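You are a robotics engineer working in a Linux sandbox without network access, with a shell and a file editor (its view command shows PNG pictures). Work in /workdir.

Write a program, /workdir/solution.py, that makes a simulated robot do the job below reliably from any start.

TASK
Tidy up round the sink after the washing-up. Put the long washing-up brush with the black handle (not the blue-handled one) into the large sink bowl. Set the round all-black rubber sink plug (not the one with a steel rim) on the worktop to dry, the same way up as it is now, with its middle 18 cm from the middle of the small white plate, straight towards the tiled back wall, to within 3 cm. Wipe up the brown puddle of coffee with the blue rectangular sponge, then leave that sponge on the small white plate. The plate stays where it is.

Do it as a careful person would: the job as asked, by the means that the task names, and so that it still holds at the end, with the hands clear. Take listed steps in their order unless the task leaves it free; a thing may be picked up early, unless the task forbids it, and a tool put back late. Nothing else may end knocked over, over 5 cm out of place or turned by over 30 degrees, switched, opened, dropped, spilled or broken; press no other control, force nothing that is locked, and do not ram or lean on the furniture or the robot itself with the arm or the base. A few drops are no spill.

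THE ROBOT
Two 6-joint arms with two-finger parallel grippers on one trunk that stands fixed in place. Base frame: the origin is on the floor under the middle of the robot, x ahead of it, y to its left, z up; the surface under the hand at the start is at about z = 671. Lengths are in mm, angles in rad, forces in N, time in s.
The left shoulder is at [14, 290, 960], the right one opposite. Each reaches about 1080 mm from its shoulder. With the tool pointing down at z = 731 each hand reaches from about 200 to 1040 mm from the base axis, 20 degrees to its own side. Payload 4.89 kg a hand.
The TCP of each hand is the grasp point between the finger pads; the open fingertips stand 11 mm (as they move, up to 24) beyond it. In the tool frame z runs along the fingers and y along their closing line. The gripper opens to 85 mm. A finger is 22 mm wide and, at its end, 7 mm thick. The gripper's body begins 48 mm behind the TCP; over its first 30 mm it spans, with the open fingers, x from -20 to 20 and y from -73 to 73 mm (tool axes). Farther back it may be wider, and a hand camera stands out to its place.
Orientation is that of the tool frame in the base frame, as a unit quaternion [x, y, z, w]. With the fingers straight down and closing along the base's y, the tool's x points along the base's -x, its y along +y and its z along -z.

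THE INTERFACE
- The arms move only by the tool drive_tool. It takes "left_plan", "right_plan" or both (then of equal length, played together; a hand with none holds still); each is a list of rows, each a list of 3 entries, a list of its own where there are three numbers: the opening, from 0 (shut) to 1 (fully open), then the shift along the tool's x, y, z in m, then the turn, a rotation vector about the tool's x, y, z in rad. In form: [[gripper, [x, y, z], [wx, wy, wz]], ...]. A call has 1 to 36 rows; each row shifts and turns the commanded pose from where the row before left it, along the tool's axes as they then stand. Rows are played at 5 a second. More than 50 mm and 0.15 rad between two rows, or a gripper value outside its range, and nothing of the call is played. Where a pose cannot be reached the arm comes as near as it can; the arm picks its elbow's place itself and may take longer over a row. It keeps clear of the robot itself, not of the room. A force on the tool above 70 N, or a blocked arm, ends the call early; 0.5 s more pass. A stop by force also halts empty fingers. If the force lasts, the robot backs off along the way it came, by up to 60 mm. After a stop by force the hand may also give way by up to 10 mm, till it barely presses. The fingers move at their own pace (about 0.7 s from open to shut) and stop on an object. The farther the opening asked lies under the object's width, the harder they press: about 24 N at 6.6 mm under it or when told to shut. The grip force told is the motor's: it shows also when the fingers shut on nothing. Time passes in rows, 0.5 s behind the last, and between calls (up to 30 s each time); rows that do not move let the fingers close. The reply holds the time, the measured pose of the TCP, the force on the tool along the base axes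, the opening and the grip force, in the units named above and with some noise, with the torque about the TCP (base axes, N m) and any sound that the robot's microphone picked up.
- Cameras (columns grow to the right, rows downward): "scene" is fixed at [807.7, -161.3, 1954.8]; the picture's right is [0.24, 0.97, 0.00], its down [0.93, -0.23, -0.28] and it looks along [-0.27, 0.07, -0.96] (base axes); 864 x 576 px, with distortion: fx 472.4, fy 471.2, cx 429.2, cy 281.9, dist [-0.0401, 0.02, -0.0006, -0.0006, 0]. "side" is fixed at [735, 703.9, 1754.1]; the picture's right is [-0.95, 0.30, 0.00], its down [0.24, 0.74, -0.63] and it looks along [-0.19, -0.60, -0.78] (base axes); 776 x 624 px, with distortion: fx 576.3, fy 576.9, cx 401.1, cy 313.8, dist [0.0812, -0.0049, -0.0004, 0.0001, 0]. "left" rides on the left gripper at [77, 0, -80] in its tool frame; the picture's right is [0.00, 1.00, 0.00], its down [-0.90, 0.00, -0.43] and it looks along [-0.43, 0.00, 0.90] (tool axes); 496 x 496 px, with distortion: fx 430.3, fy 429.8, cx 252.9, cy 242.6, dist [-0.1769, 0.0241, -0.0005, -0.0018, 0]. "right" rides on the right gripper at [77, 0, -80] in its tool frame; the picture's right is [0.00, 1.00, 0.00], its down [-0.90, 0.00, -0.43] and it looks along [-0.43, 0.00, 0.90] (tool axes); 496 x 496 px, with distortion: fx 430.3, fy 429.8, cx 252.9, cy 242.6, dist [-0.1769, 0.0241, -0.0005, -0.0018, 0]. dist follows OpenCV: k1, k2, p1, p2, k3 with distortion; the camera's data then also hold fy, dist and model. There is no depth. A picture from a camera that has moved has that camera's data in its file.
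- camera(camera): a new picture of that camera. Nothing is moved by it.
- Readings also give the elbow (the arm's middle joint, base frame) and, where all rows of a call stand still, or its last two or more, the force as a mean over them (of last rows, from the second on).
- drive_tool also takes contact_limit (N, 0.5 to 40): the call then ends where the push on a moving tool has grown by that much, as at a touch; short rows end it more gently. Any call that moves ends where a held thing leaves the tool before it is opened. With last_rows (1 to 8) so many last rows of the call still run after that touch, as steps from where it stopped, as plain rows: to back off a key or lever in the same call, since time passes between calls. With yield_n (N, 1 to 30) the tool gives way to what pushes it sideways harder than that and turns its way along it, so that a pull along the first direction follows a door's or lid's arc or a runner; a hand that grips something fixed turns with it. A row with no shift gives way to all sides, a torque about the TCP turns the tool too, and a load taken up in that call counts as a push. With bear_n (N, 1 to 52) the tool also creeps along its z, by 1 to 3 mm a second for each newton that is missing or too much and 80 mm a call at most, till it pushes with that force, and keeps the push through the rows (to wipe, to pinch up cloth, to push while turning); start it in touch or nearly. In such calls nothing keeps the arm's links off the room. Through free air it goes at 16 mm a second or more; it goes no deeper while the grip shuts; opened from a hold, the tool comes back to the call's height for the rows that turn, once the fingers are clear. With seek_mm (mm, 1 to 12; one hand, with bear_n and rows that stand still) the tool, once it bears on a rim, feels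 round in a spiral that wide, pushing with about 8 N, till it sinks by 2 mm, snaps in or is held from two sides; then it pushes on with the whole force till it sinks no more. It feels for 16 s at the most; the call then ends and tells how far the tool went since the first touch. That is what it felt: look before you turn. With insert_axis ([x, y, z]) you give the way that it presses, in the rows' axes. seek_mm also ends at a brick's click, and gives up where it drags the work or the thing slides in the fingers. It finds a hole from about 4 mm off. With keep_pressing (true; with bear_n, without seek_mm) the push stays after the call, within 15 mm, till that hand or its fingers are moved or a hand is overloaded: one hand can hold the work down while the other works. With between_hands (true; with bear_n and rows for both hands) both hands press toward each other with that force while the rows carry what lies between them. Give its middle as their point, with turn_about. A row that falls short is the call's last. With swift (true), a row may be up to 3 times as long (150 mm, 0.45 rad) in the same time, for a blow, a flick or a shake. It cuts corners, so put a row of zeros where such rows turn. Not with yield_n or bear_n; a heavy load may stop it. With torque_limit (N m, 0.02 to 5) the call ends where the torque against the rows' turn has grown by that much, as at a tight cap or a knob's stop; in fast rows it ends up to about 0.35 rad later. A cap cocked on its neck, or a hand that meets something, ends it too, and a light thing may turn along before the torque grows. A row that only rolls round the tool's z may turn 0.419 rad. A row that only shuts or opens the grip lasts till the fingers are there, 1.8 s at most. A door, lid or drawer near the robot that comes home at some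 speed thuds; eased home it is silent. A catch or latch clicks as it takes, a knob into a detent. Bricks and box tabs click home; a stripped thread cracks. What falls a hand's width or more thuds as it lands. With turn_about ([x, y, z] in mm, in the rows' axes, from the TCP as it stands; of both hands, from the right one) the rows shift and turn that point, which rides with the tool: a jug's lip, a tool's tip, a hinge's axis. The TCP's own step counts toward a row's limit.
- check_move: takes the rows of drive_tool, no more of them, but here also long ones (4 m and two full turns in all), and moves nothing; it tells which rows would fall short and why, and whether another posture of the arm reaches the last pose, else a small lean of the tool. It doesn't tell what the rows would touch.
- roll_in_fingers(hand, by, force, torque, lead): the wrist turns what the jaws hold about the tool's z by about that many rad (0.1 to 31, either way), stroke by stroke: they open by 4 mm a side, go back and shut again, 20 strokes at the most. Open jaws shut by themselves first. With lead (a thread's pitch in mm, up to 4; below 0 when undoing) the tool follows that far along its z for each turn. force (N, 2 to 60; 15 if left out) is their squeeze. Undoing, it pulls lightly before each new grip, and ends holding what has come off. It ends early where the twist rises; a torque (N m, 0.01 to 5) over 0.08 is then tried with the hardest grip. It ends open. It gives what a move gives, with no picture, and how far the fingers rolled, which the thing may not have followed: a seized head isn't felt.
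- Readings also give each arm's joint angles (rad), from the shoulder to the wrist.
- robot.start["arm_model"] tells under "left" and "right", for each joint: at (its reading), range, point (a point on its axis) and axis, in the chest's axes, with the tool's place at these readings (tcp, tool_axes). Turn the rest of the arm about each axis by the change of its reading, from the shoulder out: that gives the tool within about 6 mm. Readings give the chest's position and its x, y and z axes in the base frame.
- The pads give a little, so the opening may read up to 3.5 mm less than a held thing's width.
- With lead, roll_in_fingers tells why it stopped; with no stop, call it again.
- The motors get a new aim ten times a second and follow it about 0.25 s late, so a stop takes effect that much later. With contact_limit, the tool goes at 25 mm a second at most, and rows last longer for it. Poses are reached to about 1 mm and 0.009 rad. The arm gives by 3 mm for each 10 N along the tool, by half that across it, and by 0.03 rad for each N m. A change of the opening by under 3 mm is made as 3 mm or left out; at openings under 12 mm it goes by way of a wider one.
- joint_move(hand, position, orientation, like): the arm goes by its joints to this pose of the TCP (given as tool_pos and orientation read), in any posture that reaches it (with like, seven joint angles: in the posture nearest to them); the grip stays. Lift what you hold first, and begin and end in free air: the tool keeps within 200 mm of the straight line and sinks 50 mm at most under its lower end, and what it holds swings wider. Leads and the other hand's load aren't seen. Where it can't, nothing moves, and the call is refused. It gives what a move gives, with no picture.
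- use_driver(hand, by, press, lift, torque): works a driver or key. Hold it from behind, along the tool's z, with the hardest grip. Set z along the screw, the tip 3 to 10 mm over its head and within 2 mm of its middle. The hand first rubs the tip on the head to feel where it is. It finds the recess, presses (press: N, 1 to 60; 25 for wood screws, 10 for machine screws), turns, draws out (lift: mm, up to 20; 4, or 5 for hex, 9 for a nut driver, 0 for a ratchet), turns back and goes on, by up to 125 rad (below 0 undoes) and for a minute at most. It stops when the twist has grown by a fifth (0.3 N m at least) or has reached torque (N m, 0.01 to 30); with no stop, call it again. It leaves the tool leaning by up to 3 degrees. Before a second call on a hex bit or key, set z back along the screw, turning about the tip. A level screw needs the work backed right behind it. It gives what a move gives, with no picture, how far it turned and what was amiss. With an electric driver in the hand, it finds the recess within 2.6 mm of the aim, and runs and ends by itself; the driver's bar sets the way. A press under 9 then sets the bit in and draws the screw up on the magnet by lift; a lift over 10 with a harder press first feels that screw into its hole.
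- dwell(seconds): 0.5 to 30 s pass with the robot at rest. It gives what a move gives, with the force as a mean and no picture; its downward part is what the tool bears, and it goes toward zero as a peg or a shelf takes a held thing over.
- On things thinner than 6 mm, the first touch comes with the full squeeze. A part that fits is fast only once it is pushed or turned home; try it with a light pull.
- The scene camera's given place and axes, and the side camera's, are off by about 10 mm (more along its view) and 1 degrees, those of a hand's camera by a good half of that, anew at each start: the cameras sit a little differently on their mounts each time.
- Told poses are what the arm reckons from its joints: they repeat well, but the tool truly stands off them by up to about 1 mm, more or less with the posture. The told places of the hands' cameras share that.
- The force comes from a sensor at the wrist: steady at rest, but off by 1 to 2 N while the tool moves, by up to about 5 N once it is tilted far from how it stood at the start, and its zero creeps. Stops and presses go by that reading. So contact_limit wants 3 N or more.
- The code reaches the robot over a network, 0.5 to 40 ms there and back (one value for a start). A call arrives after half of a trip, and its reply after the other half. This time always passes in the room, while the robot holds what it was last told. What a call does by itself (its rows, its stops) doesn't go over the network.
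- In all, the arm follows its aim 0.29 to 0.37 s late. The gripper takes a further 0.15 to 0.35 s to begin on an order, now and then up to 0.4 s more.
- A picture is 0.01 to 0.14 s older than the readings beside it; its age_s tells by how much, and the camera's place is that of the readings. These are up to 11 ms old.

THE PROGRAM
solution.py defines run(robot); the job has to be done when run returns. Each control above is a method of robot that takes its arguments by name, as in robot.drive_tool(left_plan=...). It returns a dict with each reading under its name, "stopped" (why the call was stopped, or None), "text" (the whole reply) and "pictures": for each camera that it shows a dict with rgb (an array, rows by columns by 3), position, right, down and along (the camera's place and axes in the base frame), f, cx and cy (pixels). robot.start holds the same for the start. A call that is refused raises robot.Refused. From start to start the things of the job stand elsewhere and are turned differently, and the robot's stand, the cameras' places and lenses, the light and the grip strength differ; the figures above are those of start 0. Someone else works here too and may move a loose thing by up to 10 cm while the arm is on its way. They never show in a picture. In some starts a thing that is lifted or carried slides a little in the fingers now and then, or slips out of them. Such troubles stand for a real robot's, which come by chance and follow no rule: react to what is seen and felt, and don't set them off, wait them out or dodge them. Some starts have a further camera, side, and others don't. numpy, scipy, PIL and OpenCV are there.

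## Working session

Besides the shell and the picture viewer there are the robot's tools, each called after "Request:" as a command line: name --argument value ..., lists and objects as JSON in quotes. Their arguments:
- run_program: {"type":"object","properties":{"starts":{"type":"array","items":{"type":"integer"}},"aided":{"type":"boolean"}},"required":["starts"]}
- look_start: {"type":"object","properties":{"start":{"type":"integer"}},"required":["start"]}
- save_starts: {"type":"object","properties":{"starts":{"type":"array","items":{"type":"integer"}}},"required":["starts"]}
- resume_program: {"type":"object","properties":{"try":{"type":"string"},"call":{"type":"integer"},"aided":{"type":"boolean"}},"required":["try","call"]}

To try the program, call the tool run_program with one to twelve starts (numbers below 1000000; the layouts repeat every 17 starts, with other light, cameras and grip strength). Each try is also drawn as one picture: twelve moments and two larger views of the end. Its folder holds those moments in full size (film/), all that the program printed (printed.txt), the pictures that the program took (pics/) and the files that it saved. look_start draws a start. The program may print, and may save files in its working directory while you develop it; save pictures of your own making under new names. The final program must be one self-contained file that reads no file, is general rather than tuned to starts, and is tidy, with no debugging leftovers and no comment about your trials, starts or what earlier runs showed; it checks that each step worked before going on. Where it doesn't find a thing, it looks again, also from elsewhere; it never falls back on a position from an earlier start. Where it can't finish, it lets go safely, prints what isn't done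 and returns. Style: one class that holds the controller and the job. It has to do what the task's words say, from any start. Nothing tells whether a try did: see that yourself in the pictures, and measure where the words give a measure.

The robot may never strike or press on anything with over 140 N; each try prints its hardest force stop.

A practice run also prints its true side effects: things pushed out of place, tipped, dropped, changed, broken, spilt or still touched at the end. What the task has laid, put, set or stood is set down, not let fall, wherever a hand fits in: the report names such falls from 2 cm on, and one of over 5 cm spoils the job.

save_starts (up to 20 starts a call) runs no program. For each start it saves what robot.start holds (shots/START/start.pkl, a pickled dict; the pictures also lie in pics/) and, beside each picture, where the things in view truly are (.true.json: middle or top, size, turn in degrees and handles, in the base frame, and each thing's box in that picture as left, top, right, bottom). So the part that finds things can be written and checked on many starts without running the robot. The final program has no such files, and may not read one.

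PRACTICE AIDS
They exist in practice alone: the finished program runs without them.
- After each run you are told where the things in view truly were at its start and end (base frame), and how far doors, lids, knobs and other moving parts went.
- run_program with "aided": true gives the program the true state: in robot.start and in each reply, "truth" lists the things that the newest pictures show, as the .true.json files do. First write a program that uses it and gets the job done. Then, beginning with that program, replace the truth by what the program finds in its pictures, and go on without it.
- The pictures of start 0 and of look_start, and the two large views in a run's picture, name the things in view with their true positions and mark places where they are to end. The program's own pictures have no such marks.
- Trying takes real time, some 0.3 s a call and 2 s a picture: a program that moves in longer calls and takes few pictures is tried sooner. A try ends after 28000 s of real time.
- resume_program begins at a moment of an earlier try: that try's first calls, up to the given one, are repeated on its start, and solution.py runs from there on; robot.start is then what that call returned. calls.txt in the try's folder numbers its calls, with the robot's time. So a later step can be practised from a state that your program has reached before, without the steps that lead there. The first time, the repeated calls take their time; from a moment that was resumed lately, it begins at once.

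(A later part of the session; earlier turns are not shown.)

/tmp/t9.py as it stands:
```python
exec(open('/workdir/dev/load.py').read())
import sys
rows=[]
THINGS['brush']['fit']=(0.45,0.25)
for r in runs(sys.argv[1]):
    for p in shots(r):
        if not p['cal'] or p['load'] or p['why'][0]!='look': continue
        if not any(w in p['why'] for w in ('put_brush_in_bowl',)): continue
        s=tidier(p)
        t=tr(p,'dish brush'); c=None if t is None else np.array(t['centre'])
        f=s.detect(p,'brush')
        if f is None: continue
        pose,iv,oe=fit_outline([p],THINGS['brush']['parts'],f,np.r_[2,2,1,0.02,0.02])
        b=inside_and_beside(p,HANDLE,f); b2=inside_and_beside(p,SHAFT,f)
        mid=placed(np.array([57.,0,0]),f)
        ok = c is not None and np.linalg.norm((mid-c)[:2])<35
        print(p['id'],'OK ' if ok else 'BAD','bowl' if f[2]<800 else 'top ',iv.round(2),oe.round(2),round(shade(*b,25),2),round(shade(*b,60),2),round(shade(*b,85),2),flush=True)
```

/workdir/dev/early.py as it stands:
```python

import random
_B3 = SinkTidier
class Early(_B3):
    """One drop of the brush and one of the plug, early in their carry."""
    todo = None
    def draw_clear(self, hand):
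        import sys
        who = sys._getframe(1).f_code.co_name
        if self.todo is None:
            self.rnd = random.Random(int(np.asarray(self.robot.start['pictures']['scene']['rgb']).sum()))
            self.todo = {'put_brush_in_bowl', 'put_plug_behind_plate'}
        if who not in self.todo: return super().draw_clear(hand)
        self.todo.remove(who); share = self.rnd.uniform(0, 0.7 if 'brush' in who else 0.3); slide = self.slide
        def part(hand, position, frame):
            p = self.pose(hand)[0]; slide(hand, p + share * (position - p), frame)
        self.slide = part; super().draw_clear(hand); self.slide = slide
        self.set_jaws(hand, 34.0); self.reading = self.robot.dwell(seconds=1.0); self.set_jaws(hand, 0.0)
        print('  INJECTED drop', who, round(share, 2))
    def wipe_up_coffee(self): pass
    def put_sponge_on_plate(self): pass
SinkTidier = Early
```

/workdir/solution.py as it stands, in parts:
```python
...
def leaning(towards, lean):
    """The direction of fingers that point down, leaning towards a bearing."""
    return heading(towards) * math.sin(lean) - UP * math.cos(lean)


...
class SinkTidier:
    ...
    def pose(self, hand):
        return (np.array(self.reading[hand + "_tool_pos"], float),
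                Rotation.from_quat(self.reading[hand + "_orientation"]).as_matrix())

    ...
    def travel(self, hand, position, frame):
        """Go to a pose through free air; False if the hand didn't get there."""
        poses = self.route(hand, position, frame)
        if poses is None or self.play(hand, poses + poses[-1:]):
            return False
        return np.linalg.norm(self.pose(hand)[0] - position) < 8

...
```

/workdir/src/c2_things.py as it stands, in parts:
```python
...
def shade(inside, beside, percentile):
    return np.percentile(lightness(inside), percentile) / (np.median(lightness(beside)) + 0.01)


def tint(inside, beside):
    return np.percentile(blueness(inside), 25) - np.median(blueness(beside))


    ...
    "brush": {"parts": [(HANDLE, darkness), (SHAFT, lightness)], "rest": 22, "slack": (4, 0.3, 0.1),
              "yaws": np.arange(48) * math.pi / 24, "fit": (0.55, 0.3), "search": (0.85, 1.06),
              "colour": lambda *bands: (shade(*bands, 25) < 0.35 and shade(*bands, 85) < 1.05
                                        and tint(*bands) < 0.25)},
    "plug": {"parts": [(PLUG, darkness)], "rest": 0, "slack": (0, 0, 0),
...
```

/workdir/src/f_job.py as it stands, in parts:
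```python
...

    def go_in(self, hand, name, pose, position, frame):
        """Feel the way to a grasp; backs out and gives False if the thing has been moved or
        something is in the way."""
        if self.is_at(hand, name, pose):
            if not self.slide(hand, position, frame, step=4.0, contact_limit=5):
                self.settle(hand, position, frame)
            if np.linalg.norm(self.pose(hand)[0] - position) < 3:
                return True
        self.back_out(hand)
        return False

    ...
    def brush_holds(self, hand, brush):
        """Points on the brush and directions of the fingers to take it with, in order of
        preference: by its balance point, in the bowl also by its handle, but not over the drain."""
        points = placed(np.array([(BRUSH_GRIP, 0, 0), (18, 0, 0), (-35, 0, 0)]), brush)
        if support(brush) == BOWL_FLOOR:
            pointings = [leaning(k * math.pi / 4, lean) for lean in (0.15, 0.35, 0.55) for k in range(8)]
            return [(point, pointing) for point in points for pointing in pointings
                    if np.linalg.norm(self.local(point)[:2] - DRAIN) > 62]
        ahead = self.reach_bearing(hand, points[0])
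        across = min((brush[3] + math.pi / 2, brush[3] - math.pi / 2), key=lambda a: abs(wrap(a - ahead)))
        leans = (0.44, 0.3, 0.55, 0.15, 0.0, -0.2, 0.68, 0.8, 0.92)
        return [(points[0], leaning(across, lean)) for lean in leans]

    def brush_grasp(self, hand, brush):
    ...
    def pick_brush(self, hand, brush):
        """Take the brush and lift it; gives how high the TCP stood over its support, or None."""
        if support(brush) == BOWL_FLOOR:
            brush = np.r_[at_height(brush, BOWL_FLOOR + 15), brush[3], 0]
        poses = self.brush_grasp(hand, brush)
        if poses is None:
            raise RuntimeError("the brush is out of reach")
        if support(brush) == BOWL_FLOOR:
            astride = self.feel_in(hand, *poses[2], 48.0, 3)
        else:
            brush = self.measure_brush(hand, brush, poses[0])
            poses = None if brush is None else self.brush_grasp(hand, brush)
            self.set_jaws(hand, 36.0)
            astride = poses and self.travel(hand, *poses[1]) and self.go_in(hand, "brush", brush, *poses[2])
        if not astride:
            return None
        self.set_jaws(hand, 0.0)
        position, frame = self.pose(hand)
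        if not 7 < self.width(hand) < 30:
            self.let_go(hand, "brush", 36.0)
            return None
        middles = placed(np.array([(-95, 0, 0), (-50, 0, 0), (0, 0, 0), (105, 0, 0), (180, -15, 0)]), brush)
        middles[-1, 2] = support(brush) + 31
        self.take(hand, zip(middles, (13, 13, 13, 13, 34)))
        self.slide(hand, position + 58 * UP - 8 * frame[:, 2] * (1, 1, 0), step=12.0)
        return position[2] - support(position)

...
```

View /workdir/dev/z.png

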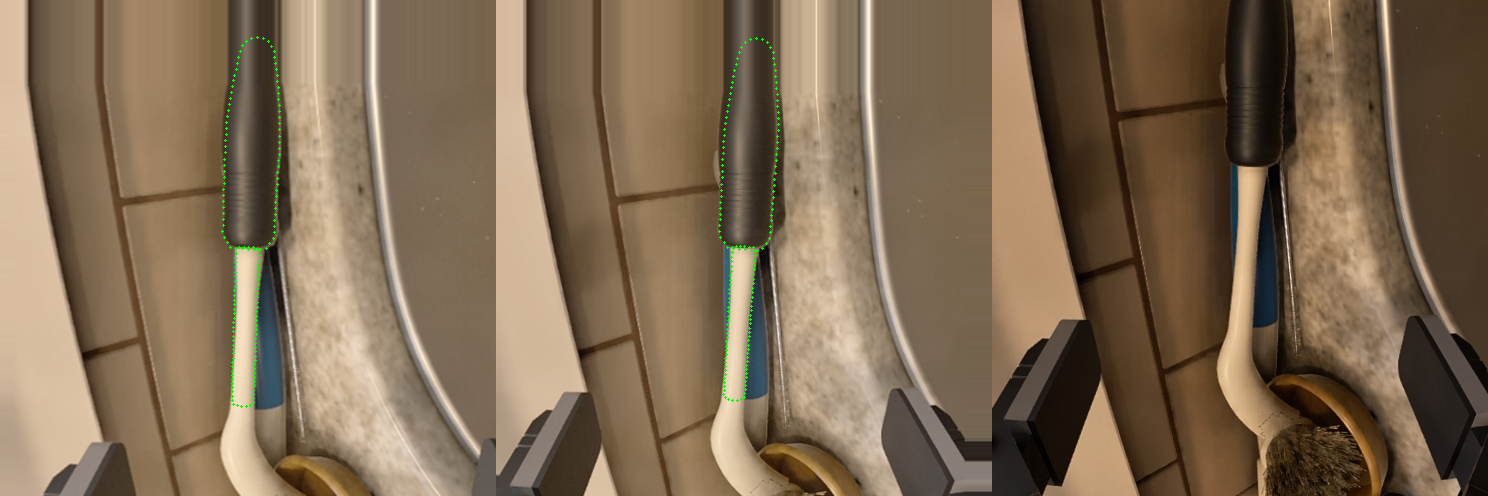

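```bash
cd /workdir && python - <<'E'
def rep(p,a,b):
    s=open(p).read(); assert s.count(a)==1,(p,a,s.count(a)); open(p,'w').write(s.replace(a,b))
rep('src/c2_things.py','''"fit": (0.55, 0.3), "search": (0.85, 1.06),
              "colour": lambda *bands: (shade(*bands, 25) < 0.35 and shade(*bands, 85) < 1.05
                                        and tint(*bands) < 0.25)},''','''"fit": (0.4, 0.3), "search": (0.85, 1.2),
              "colour": lambda *bands: shade(*bands, 25) < 0.35 and tint(*bands) < 0.25},''')
rep('src/f_job.py','''    def go_in(self, hand, name, pose, position, frame):
        """Feel the way to a grasp; backs out and gives False if the thing has been moved or
        something is in the way."""''','''    def go_in(self, hand, name, pose, position, frame, short=3.0):
        """Feel the way to a grasp; backs out and gives False if the thing has been moved or
        something stops the fingers more than `short` before it."""''')
rep('src/f_job.py','''            if np.linalg.norm(self.pose(hand)[0] - position) < 3:
                return True''','''            if np.linalg.norm(self.pose(hand)[0] - position) < short:
                return True''')
rep('src/f_job.py','''            astride = poses and self.travel(hand, *poses[1]) and self.go_in(hand, "brush", brush, *poses[2])
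''','''            astride = (poses and self.travel(hand, *poses[1])
                       and self.go_in(hand, "brush", brush, *poses[2], short=12.0))
''')
E
cat src/*.py dev/trace.py dev/early.py > solution.py && cat >> solution.py <<'E'
Early.put_plug_behind_plate = lambda self: None
E
sed -i "s/^THINGS\['brush'\]\['fit'\].*//" /tmp/t9.py
(python /tmp/t9.py '01[0-6]*' > /tmp/a.txt & python /tmp/t9.py '01[7-9]*' > /tmp/b.txt; python /tmp/t9.py '02*' >> /tmp/b.txt;  wait); cat /tmp/a.txt /tmp/b.txt > /tmp/c2.txt; wc -l /tmp/c2.txt; grep BAD /tmp/c2.txt; echo lost; for i in $(grep OK /tmp/c.txt | cut -d' ' -f1); do grep -q "^$i " /tmp/c2.txt || grep "^$i " /tmp/c.txt; done
```

```text
332 /tmp/c2.txt
016_start17#24 BAD top  [0.98 1.  ] [0.53 0.65] 0.24 0.38 1.15
lost
015_start19#20 OK  bowl [1. 1.] [0.5  0.57] 0.28 0.56 0.95
016_start20#20 OK  bowl [1. 1.] [0.55 0.56] 0.21 0.44 0.84
020_start19#42 OK  bowl [1. 1.] [0.49 0.24] 0.33 0.58 0.72
020_start22#27 OK  bowl [1. 1.] [0.45 0.36] 0.05 0.1 0.31
```

Request:
run_program --starts '[17]' --aided true

```text
start 17: the program ran to its end; ended at 125 s after 63 calls; force stops 0; side effects: pan brush tipped; pan brush was pushed out of place; picture: runs/024_start17/film.png
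truly, at the start (base frame, mm): dish brush middle [883.0, -188.0, 937.0], turned -90.0 degrees; large sink bowl top [550.0, -316.0, 667.0], turned -90.0 degrees; rubber stopper middle [895.0, -389.0, 924.0], turned -90.0 degrees; left worktop top [550.0, 320.0, 910.0], turned -90.0 degrees; blue sponge middle [380.0, 0.0, 923.0]; side plate top [451.0, 221.0, 916.0], turned -90.0 degrees; side plate middle [451.0, 221.0, 920.0], turned -90.0 degrees; tap spout middle [765.0, -543.0, 1259.0], turned to 0.0 degrees (shut -42.0, open 42.0); lid middle [814.0, -36.0, 1039.0], turned -50.0 degrees; tap lever middle [844.0, -594.0, 1027.0], turned to 0.0 degrees (shut 0.0, open 28.0); tap heat control middle [845.0, -588.0, 997.0], turned to 0.0 degrees (shut 0.0, open 60.0); rinse aid bottle middle [814.0, -36.0, 977.0], turned -50.0 degrees
truly, at the end (base frame, mm): dish brush middle [559.0, -309.0, 679.0], turned -72.0 degrees; large sink bowl top [550.0, -316.0, 667.0], turned -90.0 degrees; rubber stopper middle [895.0, -389.0, 924.0], turned -90.0 degrees; left worktop top [550.0, 320.0, 910.0], turned -90.0 degrees; blue sponge middle [380.0, 0.0, 923.0]; side plate top [451.0, 221.0, 916.0], turned -90.0 degrees; side plate middle [451.0, 221.0, 920.0], turned -90.0 degrees; tap spout middle [765.0, -543.0, 1259.0], turned to 0.0 degrees (shut -42.0, open 42.0)
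truly, parts that move: tap spout turns from -42 (shut) to 42 (open) degrees: 0 at the start, 0 to 0 on the way, 0 at the end; tap lever turns from 0 (shut) to 28 (open) degrees: 0 at the start, 0 to 0 on the way, 0 at the end; tap heat control turns from 0 (shut) to 60 (open) degrees: 0 at the start, 0 to 0 on the way, 0 at the end; top drawer slides from 0 (shut) to 477 (open) mm: 0 at the start, 0 to 0 on the way, 0 at the end; left sink cupboard door turns from 0 (shut) to 108 (open) degrees: 0 at the start, 0 to 0 on the way, 0 at the end
The job is done.
```

```bash
cd /workdir && sed -n 55,85p runs/024_start17/trace.txt | cut -c1-190
```

```text
  76.4 r n=27 to [ 768 -213 1200] err [-0.8  0.3  0.5] yaw 0 w 85.1 0.0 F [-0.5, 0.0, -0.7] gap 102   
   TRUTH dish brush [899.0, -177.0, 937.0] -78.0 108 [871.0, 1004.0] t 76.4
  shot 14 right ['look', 'find']
  FOUND brush [ 9.0638e+02 -2.3383e+02  9.3602e+02  1.4600e+00  3.0000e-02]
  83.5 r n=19 to [ 758 -198 1017] err [-0.4 -0.3  0.5] yaw 82 w 85.1 0.1 F [-0.7, -0.9, 0.1] gap 111   
  shot 15 right ['measure_brush', 'pick_brush']
  84.9 r n=3 to [ 809 -205 1014] err [ 0.6 -0.1 -0.3] yaw 82 w 85.1 0.0 F [-1.5, -1.0, -0.8] gap 71   
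  shot 16 right ['measure_brush', 'pick_brush']
  FIT measure_brush brush ([904.55, -233.26, 936.55, 1.53, 0.16], 1.27)
  jaws right 36.0 -> 35.5 0.1
  88.8 r n=3 to [ 869 -175  975] err [-0.   0.1  0.3] yaw 80 w 35.5 0.0 F [-1.3, -1.2, -0.8] gap 42   
  shot 17 right ['is_at', 'go_in']
  FIT is_at brush ([906.58, -233.23, 935.4, 1.52, 0.15], 1.05)
  92.4 r n=12 to [ 904 -176  948] err [ 0.7 -0.4  0.1] yaw 80 w 35.5 0.1 F [-1.4, -1.1, 0.4] gap 18 {'contact_limit': 5}  
  jaws right 0.0 -> 12.9 29.8
  95.5 r n=5 to [ 895 -175 1006] err [ 3.1 -0.3 -0.7] yaw 81 w 12.9 29.7 F [-1.1, -1.0, -1.9] gap -11   
   TRUTH dish brush [893.0, -176.0, 995.0] -78.0 110 [926.0, 1063.0] t 95.5
  97.4 r n=4 to [ 842 -225 1030] err [-0.  -0.5  0.2] yaw 81 w 12.9 30.0 F [-0.5, -1.3, -1.8] gap 16   
   TRUTH dish brush [836.0, -227.0, 1020.0] -78.0 111 [952.0, 1088.0] t 97.4
  100.2 r n=10 to [ 564 -308 1000] err [-0.1  0.   0.4] yaw 88 w 12.9 29.5 F [0.6, 0.7, 0.0] gap 79   
   TRUTH dish brush [552.0, -310.0, 998.0] -71.0 160 [939.0, 1057.0] t 100.2
  102.5 r n=8 to [ 564 -308  786] err [ 0.3 -0.6 -0.5] yaw 88 w 12.9 30.6 F [0.3, 0.1, -0.5] gap 47   
   TRUTH dish brush [552.0, -311.0, 784.0] -71.0 160 [725.0, 843.0] t 102.5
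  108.4 r n=25 to [ 564 -308  686] err [ 0.5 -0.7  1.1] yaw 88 w 12.9 30.4 F [0.7, 0.2, 1.0] gap -35 {'contact_limit': 4} STOP stopped in row 25 (right hand): the force on the tool changed b
   TRUTH dish brush [552.0, -311.0, 686.0] -71.0 162 [637.0, 735.0] t 108.4
  jaws right 45.0 -> 44.8 0.0
  111.2 r n=3 to [ 564 -308  757] err [-0.3 -0.3 -0.1] yaw 88 w 44.8 0.1 F [0.4, -0.3, 0.6] gap 53   
   TRUTH dish brush [559.0, -309.0, 679.0] -72.0 168 [640.0, 719.0] t 111.2
  jaws right 85.0 -> 84.7 0.0
  116.2 r n=14 to [ 503 -308 1048] err [-0.1  0.5 -0.7] yaw 0 w 84.7 0.1 F [0.9, 0.1, -0.1] gap 171   
  shot 18 right ['look', 'find']
```

View /workdir/runs/024_start17/film.png

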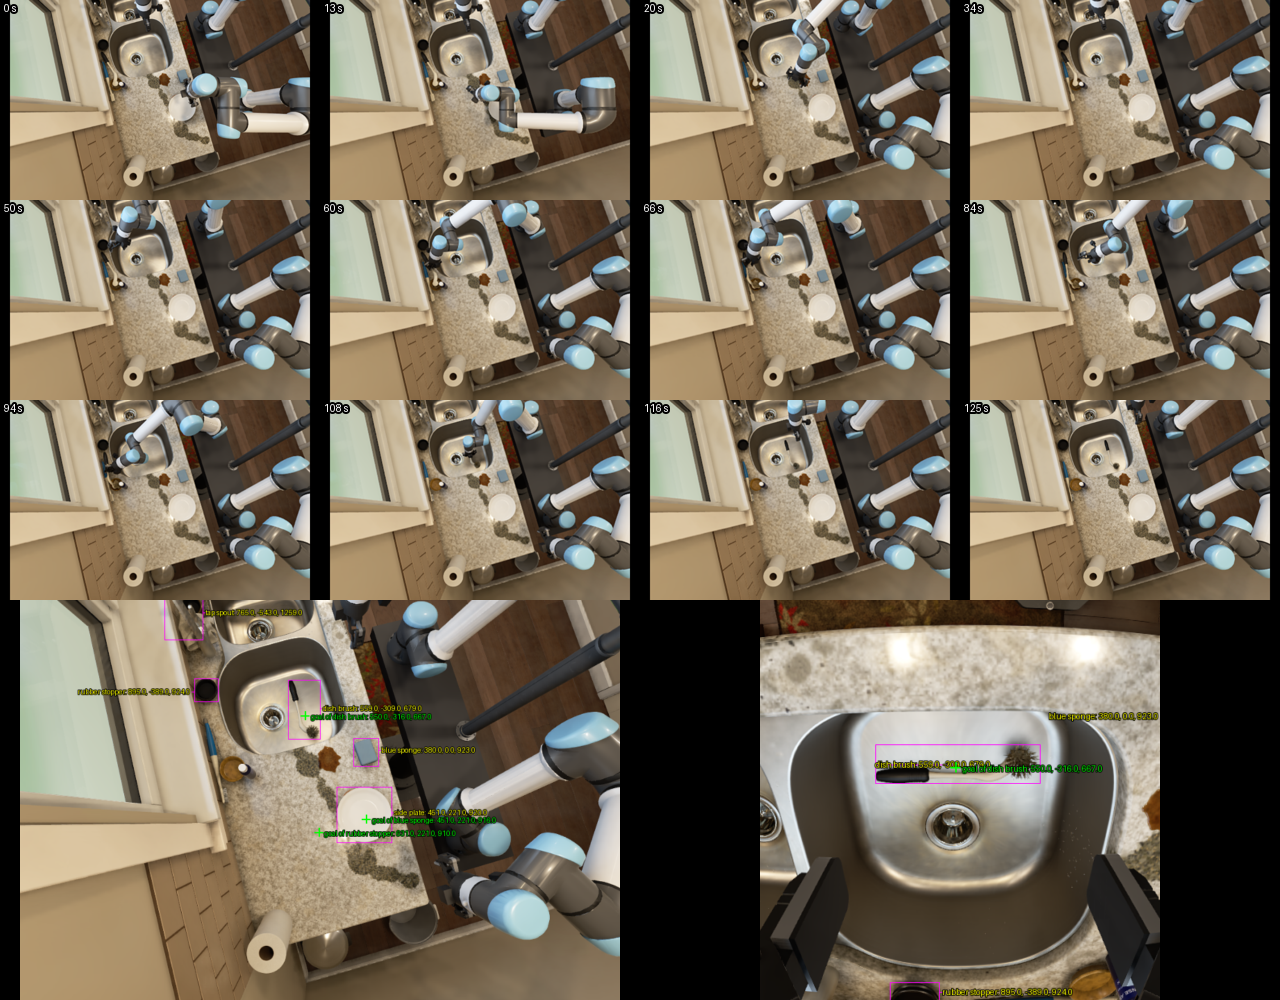

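```bash
cd /workdir && python - <<'E'
def rep(p,a,b):
    s=open(p).read(); assert s.count(a)==1,(p,a,s.count(a)); open(p,'w').write(s.replace(a,b))
rep('src/f_job.py','''    def go_in(self, hand, name, pose, position, frame, short=3.0):
        """Feel the way to a grasp; backs out and gives False if the thing has been moved or
        something stops the fingers more than `short` before it."""''','''    def go_in(self, hand, name, pose, position, frame):
        """Feel the way to a grasp; backs out and gives False if the thing has been moved or
        something is in the way."""''')
rep('src/f_job.py','''position) < short:''','''position) < 3:''')
rep('src/f_job.py','''            astride = (poses and self.travel(hand, *poses[1])
                       and self.go_in(hand, "brush", brush, *poses[2], short=12.0))
''','''            astride = poses and self.travel(hand, *poses[1]) and self.go_in(hand, "brush", brush, *poses[2])
''')
rep('src/f_job.py','''        preference: by its balance point, in the bowl also by its handle, but not over the drain."""''','''        preference: by its balance point; in the bowl also by its handle, but not over the drain;
        close to the wall flatly and with the fingertips, which spares what lies behind it."""''')
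rep('src/f_job.py','''        leans = (0.44, 0.3, 0.55, 0.15, 0.0, -0.2, 0.68, 0.8, 0.92)
        return [(points[0], leaning(across, lean)) for lean in leans]
''','''        steep = [leaning(across, lean) for lean in (0.44, 0.3, 0.55, 0.15, 0.0, -0.2)]
        flat = [leaning(across, lean) for lean in (0.6, 0.7, 0.8, 0.92)]
        return ([(points[0], pointing) for pointing in steep]
                + [(points[0] - 13 * pointing, pointing) for pointing in flat])
''')
rep('src/c2_things.py','"search": (0.85, 1.2)','"search": (0.85, 1.22)')
E
cat src/*.py dev/trace.py dev/early.py > solution.py && sed -i 's/share = self.rnd.uniform(0, 0.7 if/share = self.rnd.uniform(0, 0.15 if/' solution.py && cat >> solution.py <<'E'
Early.put_plug_behind_plate = lambda self: None
E
```

```text
(no output)
```

Request:
run_program --starts '[17,32,20,18,19,21]' --aided true

```text
start 17: the program ran to its end; ended at 124 s after 65 calls; force stops 0; side effects: none; picture: runs/025_start17/film.png
truly, at the start (base frame, mm): dish brush middle [883.0, -188.0, 937.0], turned -90.0 degrees; large sink bowl top [550.0, -316.0, 667.0], turned -90.0 degrees; rubber stopper middle [895.0, -389.0, 924.0], turned -90.0 degrees; left worktop top [550.0, 320.0, 910.0], turned -90.0 degrees; blue sponge middle [380.0, 0.0, 923.0]; side plate top [451.0, 221.0, 916.0], turned -90.0 degrees; side plate middle [451.0, 221.0, 920.0], turned -90.0 degrees; tap spout middle [765.0, -543.0, 1259.0], turned to 0.0 degrees (shut -42.0, open 42.0); lid middle [814.0, -36.0, 1039.0], turned -50.0 degrees; tap lever middle [844.0, -594.0, 1027.0], turned to 0.0 degrees (shut 0.0, open 28.0); tap heat control middle [845.0, -588.0, 997.0], turned to 0.0 degrees (shut 0.0, open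 60.0); rinse aid bottle middle [814.0, -36.0, 977.0], turned -50.0 degrees
truly, at the end (base frame, mm): dish brush middle [562.0, -306.0, 690.0], turned -89.0 degrees; large sink bowl top [550.0, -316.0, 667.0], turned -90.0 degrees; rubber stopper middle [895.0, -390.0, 924.0], turned -90.0 degrees; left worktop top [550.0, 320.0, 910.0], turned -90.0 degrees; blue sponge middle [380.0, 0.0, 923.0]; side plate top [451.0, 221.0, 916.0], turned -90.0 degrees; side plate middle [451.0, 221.0, 920.0], turned -90.0 degrees
truly, parts that move: tap spout turns from -42 (shut) to 42 (open) degrees: 0 at the start, 0 to 0 on the way, 0 at the end; tap lever turns from 0 (shut) to 28 (open) degrees: 0 at the start, 0 to 0 on the way, 0 at the end; tap heat control turns from 0 (shut) to 60 (open) degrees: 0 at the start, 0 to 0 on the way, 0 at the end; top drawer slides from 0 (shut) to 477 (open) mm: 0 at the start, 0 to 0 on the way, 0 at the end; left sink cupboard door turns from 0 (shut) to 108 (open) degrees: 0 at the start, 0 to 0 on the way, 0 at the end
The job is done.

start 32: the program ran to its end; ended at 120 s after 64 calls; force stops 0; side effects: none; picture: runs/025_start32/film.png
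truly, at the start (base frame, mm): dish brush middle [883.0, -88.0, 937.0], turned -90.0 degrees; large sink bowl top [550.0, -216.0, 667.0], turned -90.0 degrees; rubber stopper middle [895.0, -289.0, 924.0], turned -90.0 degrees; left worktop top [550.0, 420.0, 910.0], turned -90.0 degrees; blue sponge middle [380.0, 100.0, 923.0]; side plate top [508.0, 480.0, 916.0], turned -90.0 degrees; side plate middle [508.0, 480.0, 920.0], turned -90.0 degrees; lid middle [814.0, 64.0, 1039.0], turned -50.0 degrees; tap spout middle [765.0, -442.0, 1259.0], turned to 0.0 degrees (shut -42.0, open 42.0)
truly, at the end (base frame, mm): dish brush middle [562.0, -209.0, 679.0], turned -69.0 degrees; large sink bowl top [550.0, -216.0, 667.0], turned -90.0 degrees; rubber stopper middle [895.0, -289.0, 924.0], turned -90.0 degrees; left worktop top [550.0, 420.0, 910.0], turned -90.0 degrees; blue sponge middle [380.0, 100.0, 923.0]; side plate top [508.0, 480.0, 916.0], turned -90.0 degrees; side plate middle [508.0, 480.0, 920.0], turned -90.0 degrees; tap spout middle [765.0, -442.0, 1259.0], turned to 0.0 degrees (shut -42.0, open 42.0)
truly, parts that move: tap spout turns from -42 (shut) to 42 (open) degrees: 0 at the start, 0 to 0 on the way, 0 at the end; top drawer slides from 0 (shut) to 477 (open) mm: 0 at the start, 0 to 0 on the way, 0 at the end; tap lever turns from 0 (shut) to 28 (open) degrees: 0 at the start, 0 to 0 on the way, 0 at the end; tap heat control turns from 0 (shut) to 60 (open) degrees: 0 at the start, 0 to 0 on the way, 0 at the end; left sink cupboard door turns from 0 (shut) to 108 (open) degrees: 0 at the start, 0 to 0 on the way, 0 at the end
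The job is done.

start 20: the program ran to its end; ended at 121 s after 64 calls; force stops 0; side effects: none; picture: runs/025_start20/film.png
truly, at the start (base frame, mm): dish brush middle [833.0, -188.0, 937.0], turned -90.0 degrees; large sink bowl top [500.0, -316.0, 667.0], turned -90.0 degrees; rubber stopper middle [845.0, -389.0, 924.0], turned -90.0 degrees; left worktop top [500.0, 320.0, 910.0], turned -90.0 degrees; blue sponge middle [330.0, 0.0, 923.0]; side plate top [526.0, 400.0, 916.0], turned -90.0 degrees; side plate middle [526.0, 400.0, 920.0], turned -90.0 degrees; lid middle [764.0, -36.0, 1039.0], turned -50.0 degrees; tap spout middle [715.0, -543.0, 1259.0], turned to 0.0 degrees (shut -42.0, open 42.0); rinse aid bottle middle [764.0, -36.0, 977.0], turned -50.0 degrees; brush dish middle [821.0, -70.0, 922.0], turned -90.0 degrees
truly, at the end (base frame, mm): dish brush middle [519.0, -307.0, 691.0], turned -101.0 degrees; large sink bowl top [500.0, -316.0, 667.0], turned -90.0 degrees; rubber stopper middle [845.0, -389.0, 924.0], turned -90.0 degrees; left worktop top [500.0, 320.0, 910.0], turned -90.0 degrees; blue sponge middle [330.0, 0.0, 923.0]; side plate top [526.0, 400.0, 916.0], turned -90.0 degrees; side plate middle [526.0, 400.0, 920.0], turned -90.0 degrees; tap spout middle [715.0, -543.0, 1259.0], turned to 0.0 degrees (shut -42.0, open 42.0)
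truly, parts that move: tap spout turns from -42 (shut) to 42 (open) degrees: 0 at the start, 0 to 0 on the way, 0 at the end; tap lever turns from 0 (shut) to 28 (open) degrees: 0 at the start, 0 to 0 on the way, 0 at the end; tap heat control turns from 0 (shut) to 60 (open) degrees: 0 at the start, 0 to 0 on the way, 0 at the end
The job is done.

start 18: the program ran to its end; ended at 120 s after 63 calls; force stops 0; side effects: none; picture: runs/025_start18/film.png
truly, at the start (base frame, mm): dish brush middle [933.0, -138.0, 937.0], turned -90.0 degrees; large sink bowl top [600.0, -266.0, 667.0], turned -90.0 degrees; rubber stopper middle [945.0, -339.0, 924.0], turned -90.0 degrees; left worktop top [600.0, 370.0, 910.0], turned -90.0 degrees; blue sponge middle [430.0, 50.0, 923.0]; side plate top [428.0, 221.0, 916.0], turned -90.0 degrees; side plate middle [428.0, 221.0, 920.0], turned -90.0 degrees; tap spout middle [815.0, -493.0, 1259.0], turned to 0.0 degrees (shut -42.0, open 42.0); lid middle [864.0, 14.0, 1039.0], turned -50.0 degrees
truly, at the end (base frame, mm): dish brush middle [611.0, -255.0, 680.0], turned -86.0 degrees; large sink bowl top [600.0, -266.0, 667.0], turned -90.0 degrees; rubber stopper middle [945.0, -339.0, 924.0], turned -90.0 degrees; left worktop top [600.0, 370.0, 910.0], turned -90.0 degrees; blue sponge middle [430.0, 50.0, 923.0]; side plate top [428.0, 221.0, 916.0], turned -90.0 degrees; side plate middle [428.0, 221.0, 920.0], turned -90.0 degrees
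truly, parts that move: tap spout turns from -42 (shut) to 42 (open) degrees: 0 at the start, 0 to 0 on the way, 0 at the end; tap lever turns from 0 (shut) to 28 (open) degrees: 0 at the start, 0 to 0 on the way, 0 at the end; tap heat control turns from 0 (shut) to 60 (open) degrees: 0 at the start, 0 to 0 on the way, 0 at the end
The job is done.

start 19: the program ran to its end; ended at 122 s after 63 calls; force stops 0; side effects: none; picture: runs/025_start19/film.png
truly, at the start (base frame, mm): dish brush middle [833.0, -138.0, 937.0], turned -90.0 degrees; large sink bowl top [500.0, -266.0, 667.0], turned -90.0 degrees; rubber stopper middle [845.0, -339.0, 924.0], turned -90.0 degrees; left worktop top [500.0, 370.0, 910.0], turned -90.0 degrees; blue sponge middle [330.0, 50.0, 923.0]; side plate top [435.0, 317.0, 916.0], turned -90.0 degrees; side plate middle [435.0, 317.0, 920.0], turned -90.0 degrees; lid middle [764.0, 14.0, 1039.0], turned -50.0 degrees; tap spout middle [715.0, -493.0, 1259.0], turned to 0.0 degrees (shut -42.0, open 42.0); rinse aid bottle middle [764.0, 14.0, 977.0], turned -50.0 degrees; kitchen roll middle [810.0, 570.0, 1025.0], turned -90.0 degrees; brush dish middle [821.0, -20.0, 922.0], turned -90.0 degrees; tap lever middle [794.0, -544.0, 1027.0], turned to 0.0 degrees (shut 0.0, open 28.0); tap heat control middle [795.0, -538.0, 997.0], turned to 0.0 degrees (shut 0.0, open 60.0); straw brush middle [857.0, -127.0, 913.0], turned -87.0 degrees
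truly, at the end (base frame, mm): dish brush middle [507.0, -259.0, 679.0], turned -70.0 degrees; large sink bowl top [500.0, -266.0, 667.0], turned -90.0 degrees; rubber stopper middle [845.0, -339.0, 924.0], turned -90.0 degrees; left worktop top [500.0, 370.0, 910.0], turned -90.0 degrees; blue sponge middle [330.0, 50.0, 923.0]; side plate top [435.0, 317.0, 916.0], turned -90.0 degrees; side plate middle [435.0, 317.0, 920.0], turned -90.0 degrees; tap spout middle [715.0, -493.0, 1259.0], turned to 0.0 degrees (shut -42.0, open 42.0)
truly, parts that move: tap spout turns from -42 (shut) to 42 (open) degrees: 0 at the start, 0 to 0 on the way, 0 at the end; tap lever turns from 0 (shut) to 28 (open) degrees: 0 at the start, 0 to 0 on the way, 0 at the end; tap heat control turns from 0 (shut) to 60 (open) degrees: 0 at the start, 0 to 0 on the way, 0 at the end
The job is done.

start 21: the program ran to its end; ended at 124 s after 63 calls; force stops 0; side effects: none; picture: runs/025_start21/film.png
truly, at the start (base frame, mm): dish brush middle [883.0, -138.0, 937.0], turned -90.0 degrees; large sink bowl top [550.0, -266.0, 667.0], turned -90.0 degrees; rubber stopper middle [895.0, -339.0, 924.0], turned -90.0 degrees; left worktop top [550.0, 370.0, 910.0], turned -90.0 degrees; blue sponge middle [380.0, 50.0, 923.0]; side plate top [506.0, 431.0, 916.0], turned -90.0 degrees; side plate middle [506.0, 431.0, 920.0], turned -90.0 degrees; kitchen roll middle [860.0, 570.0, 1025.0], turned -90.0 degrees; lid middle [814.0, 14.0, 1039.0], turned -50.0 degrees; rinse aid bottle middle [814.0, 14.0, 977.0], turned -50.0 degrees
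truly, at the end (base frame, mm): dish brush middle [561.0, -254.0, 680.0], turned -89.0 degrees; large sink bowl top [550.0, -266.0, 667.0], turned -90.0 degrees; rubber stopper middle [895.0, -339.0, 924.0], turned -90.0 degrees; left worktop top [550.0, 370.0, 910.0], turned -90.0 degrees; blue sponge middle [380.0, 50.0, 923.0]; side plate top [506.0, 431.0, 916.0], turned -90.0 degrees; side plate middle [506.0, 431.0, 920.0], turned -90.0 degrees; tap spout middle [765.0, -492.0, 1259.0], turned to 0.0 degrees (shut -42.0, open 42.0)
truly, parts that move: tap spout turns from -42 (shut) to 42 (open) degrees: 0 at the start, 0 to 0 on the way, 0 at the end; tap lever turns from 0 (shut) to 28 (open) degrees: 0 at the start, 0 to 0 on the way, 0 at the end; tap heat control turns from 0 (shut) to 60 (open) degrees: 0 at the start, 0 to 0 on the way, 0 at the end
The job is done.
```

```bash
cd /workdir && cat src/*.py > solution.py && python -c "import ast;ast.parse(open('solution.py').read())" && awk 'length>108' solution.py | wc -l && grep -n "print(\|open(\|pickle\|truth" solution.py; wc -l solution.py; md5sum solution.py
```

```text
0
1328:        print(f"Not done: {'; '.join(undone)}." if undone else "The job is done.")
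1332 solution.py
b96eeddc8ee2bf553ab243cabe8e65d9  solution.py
```

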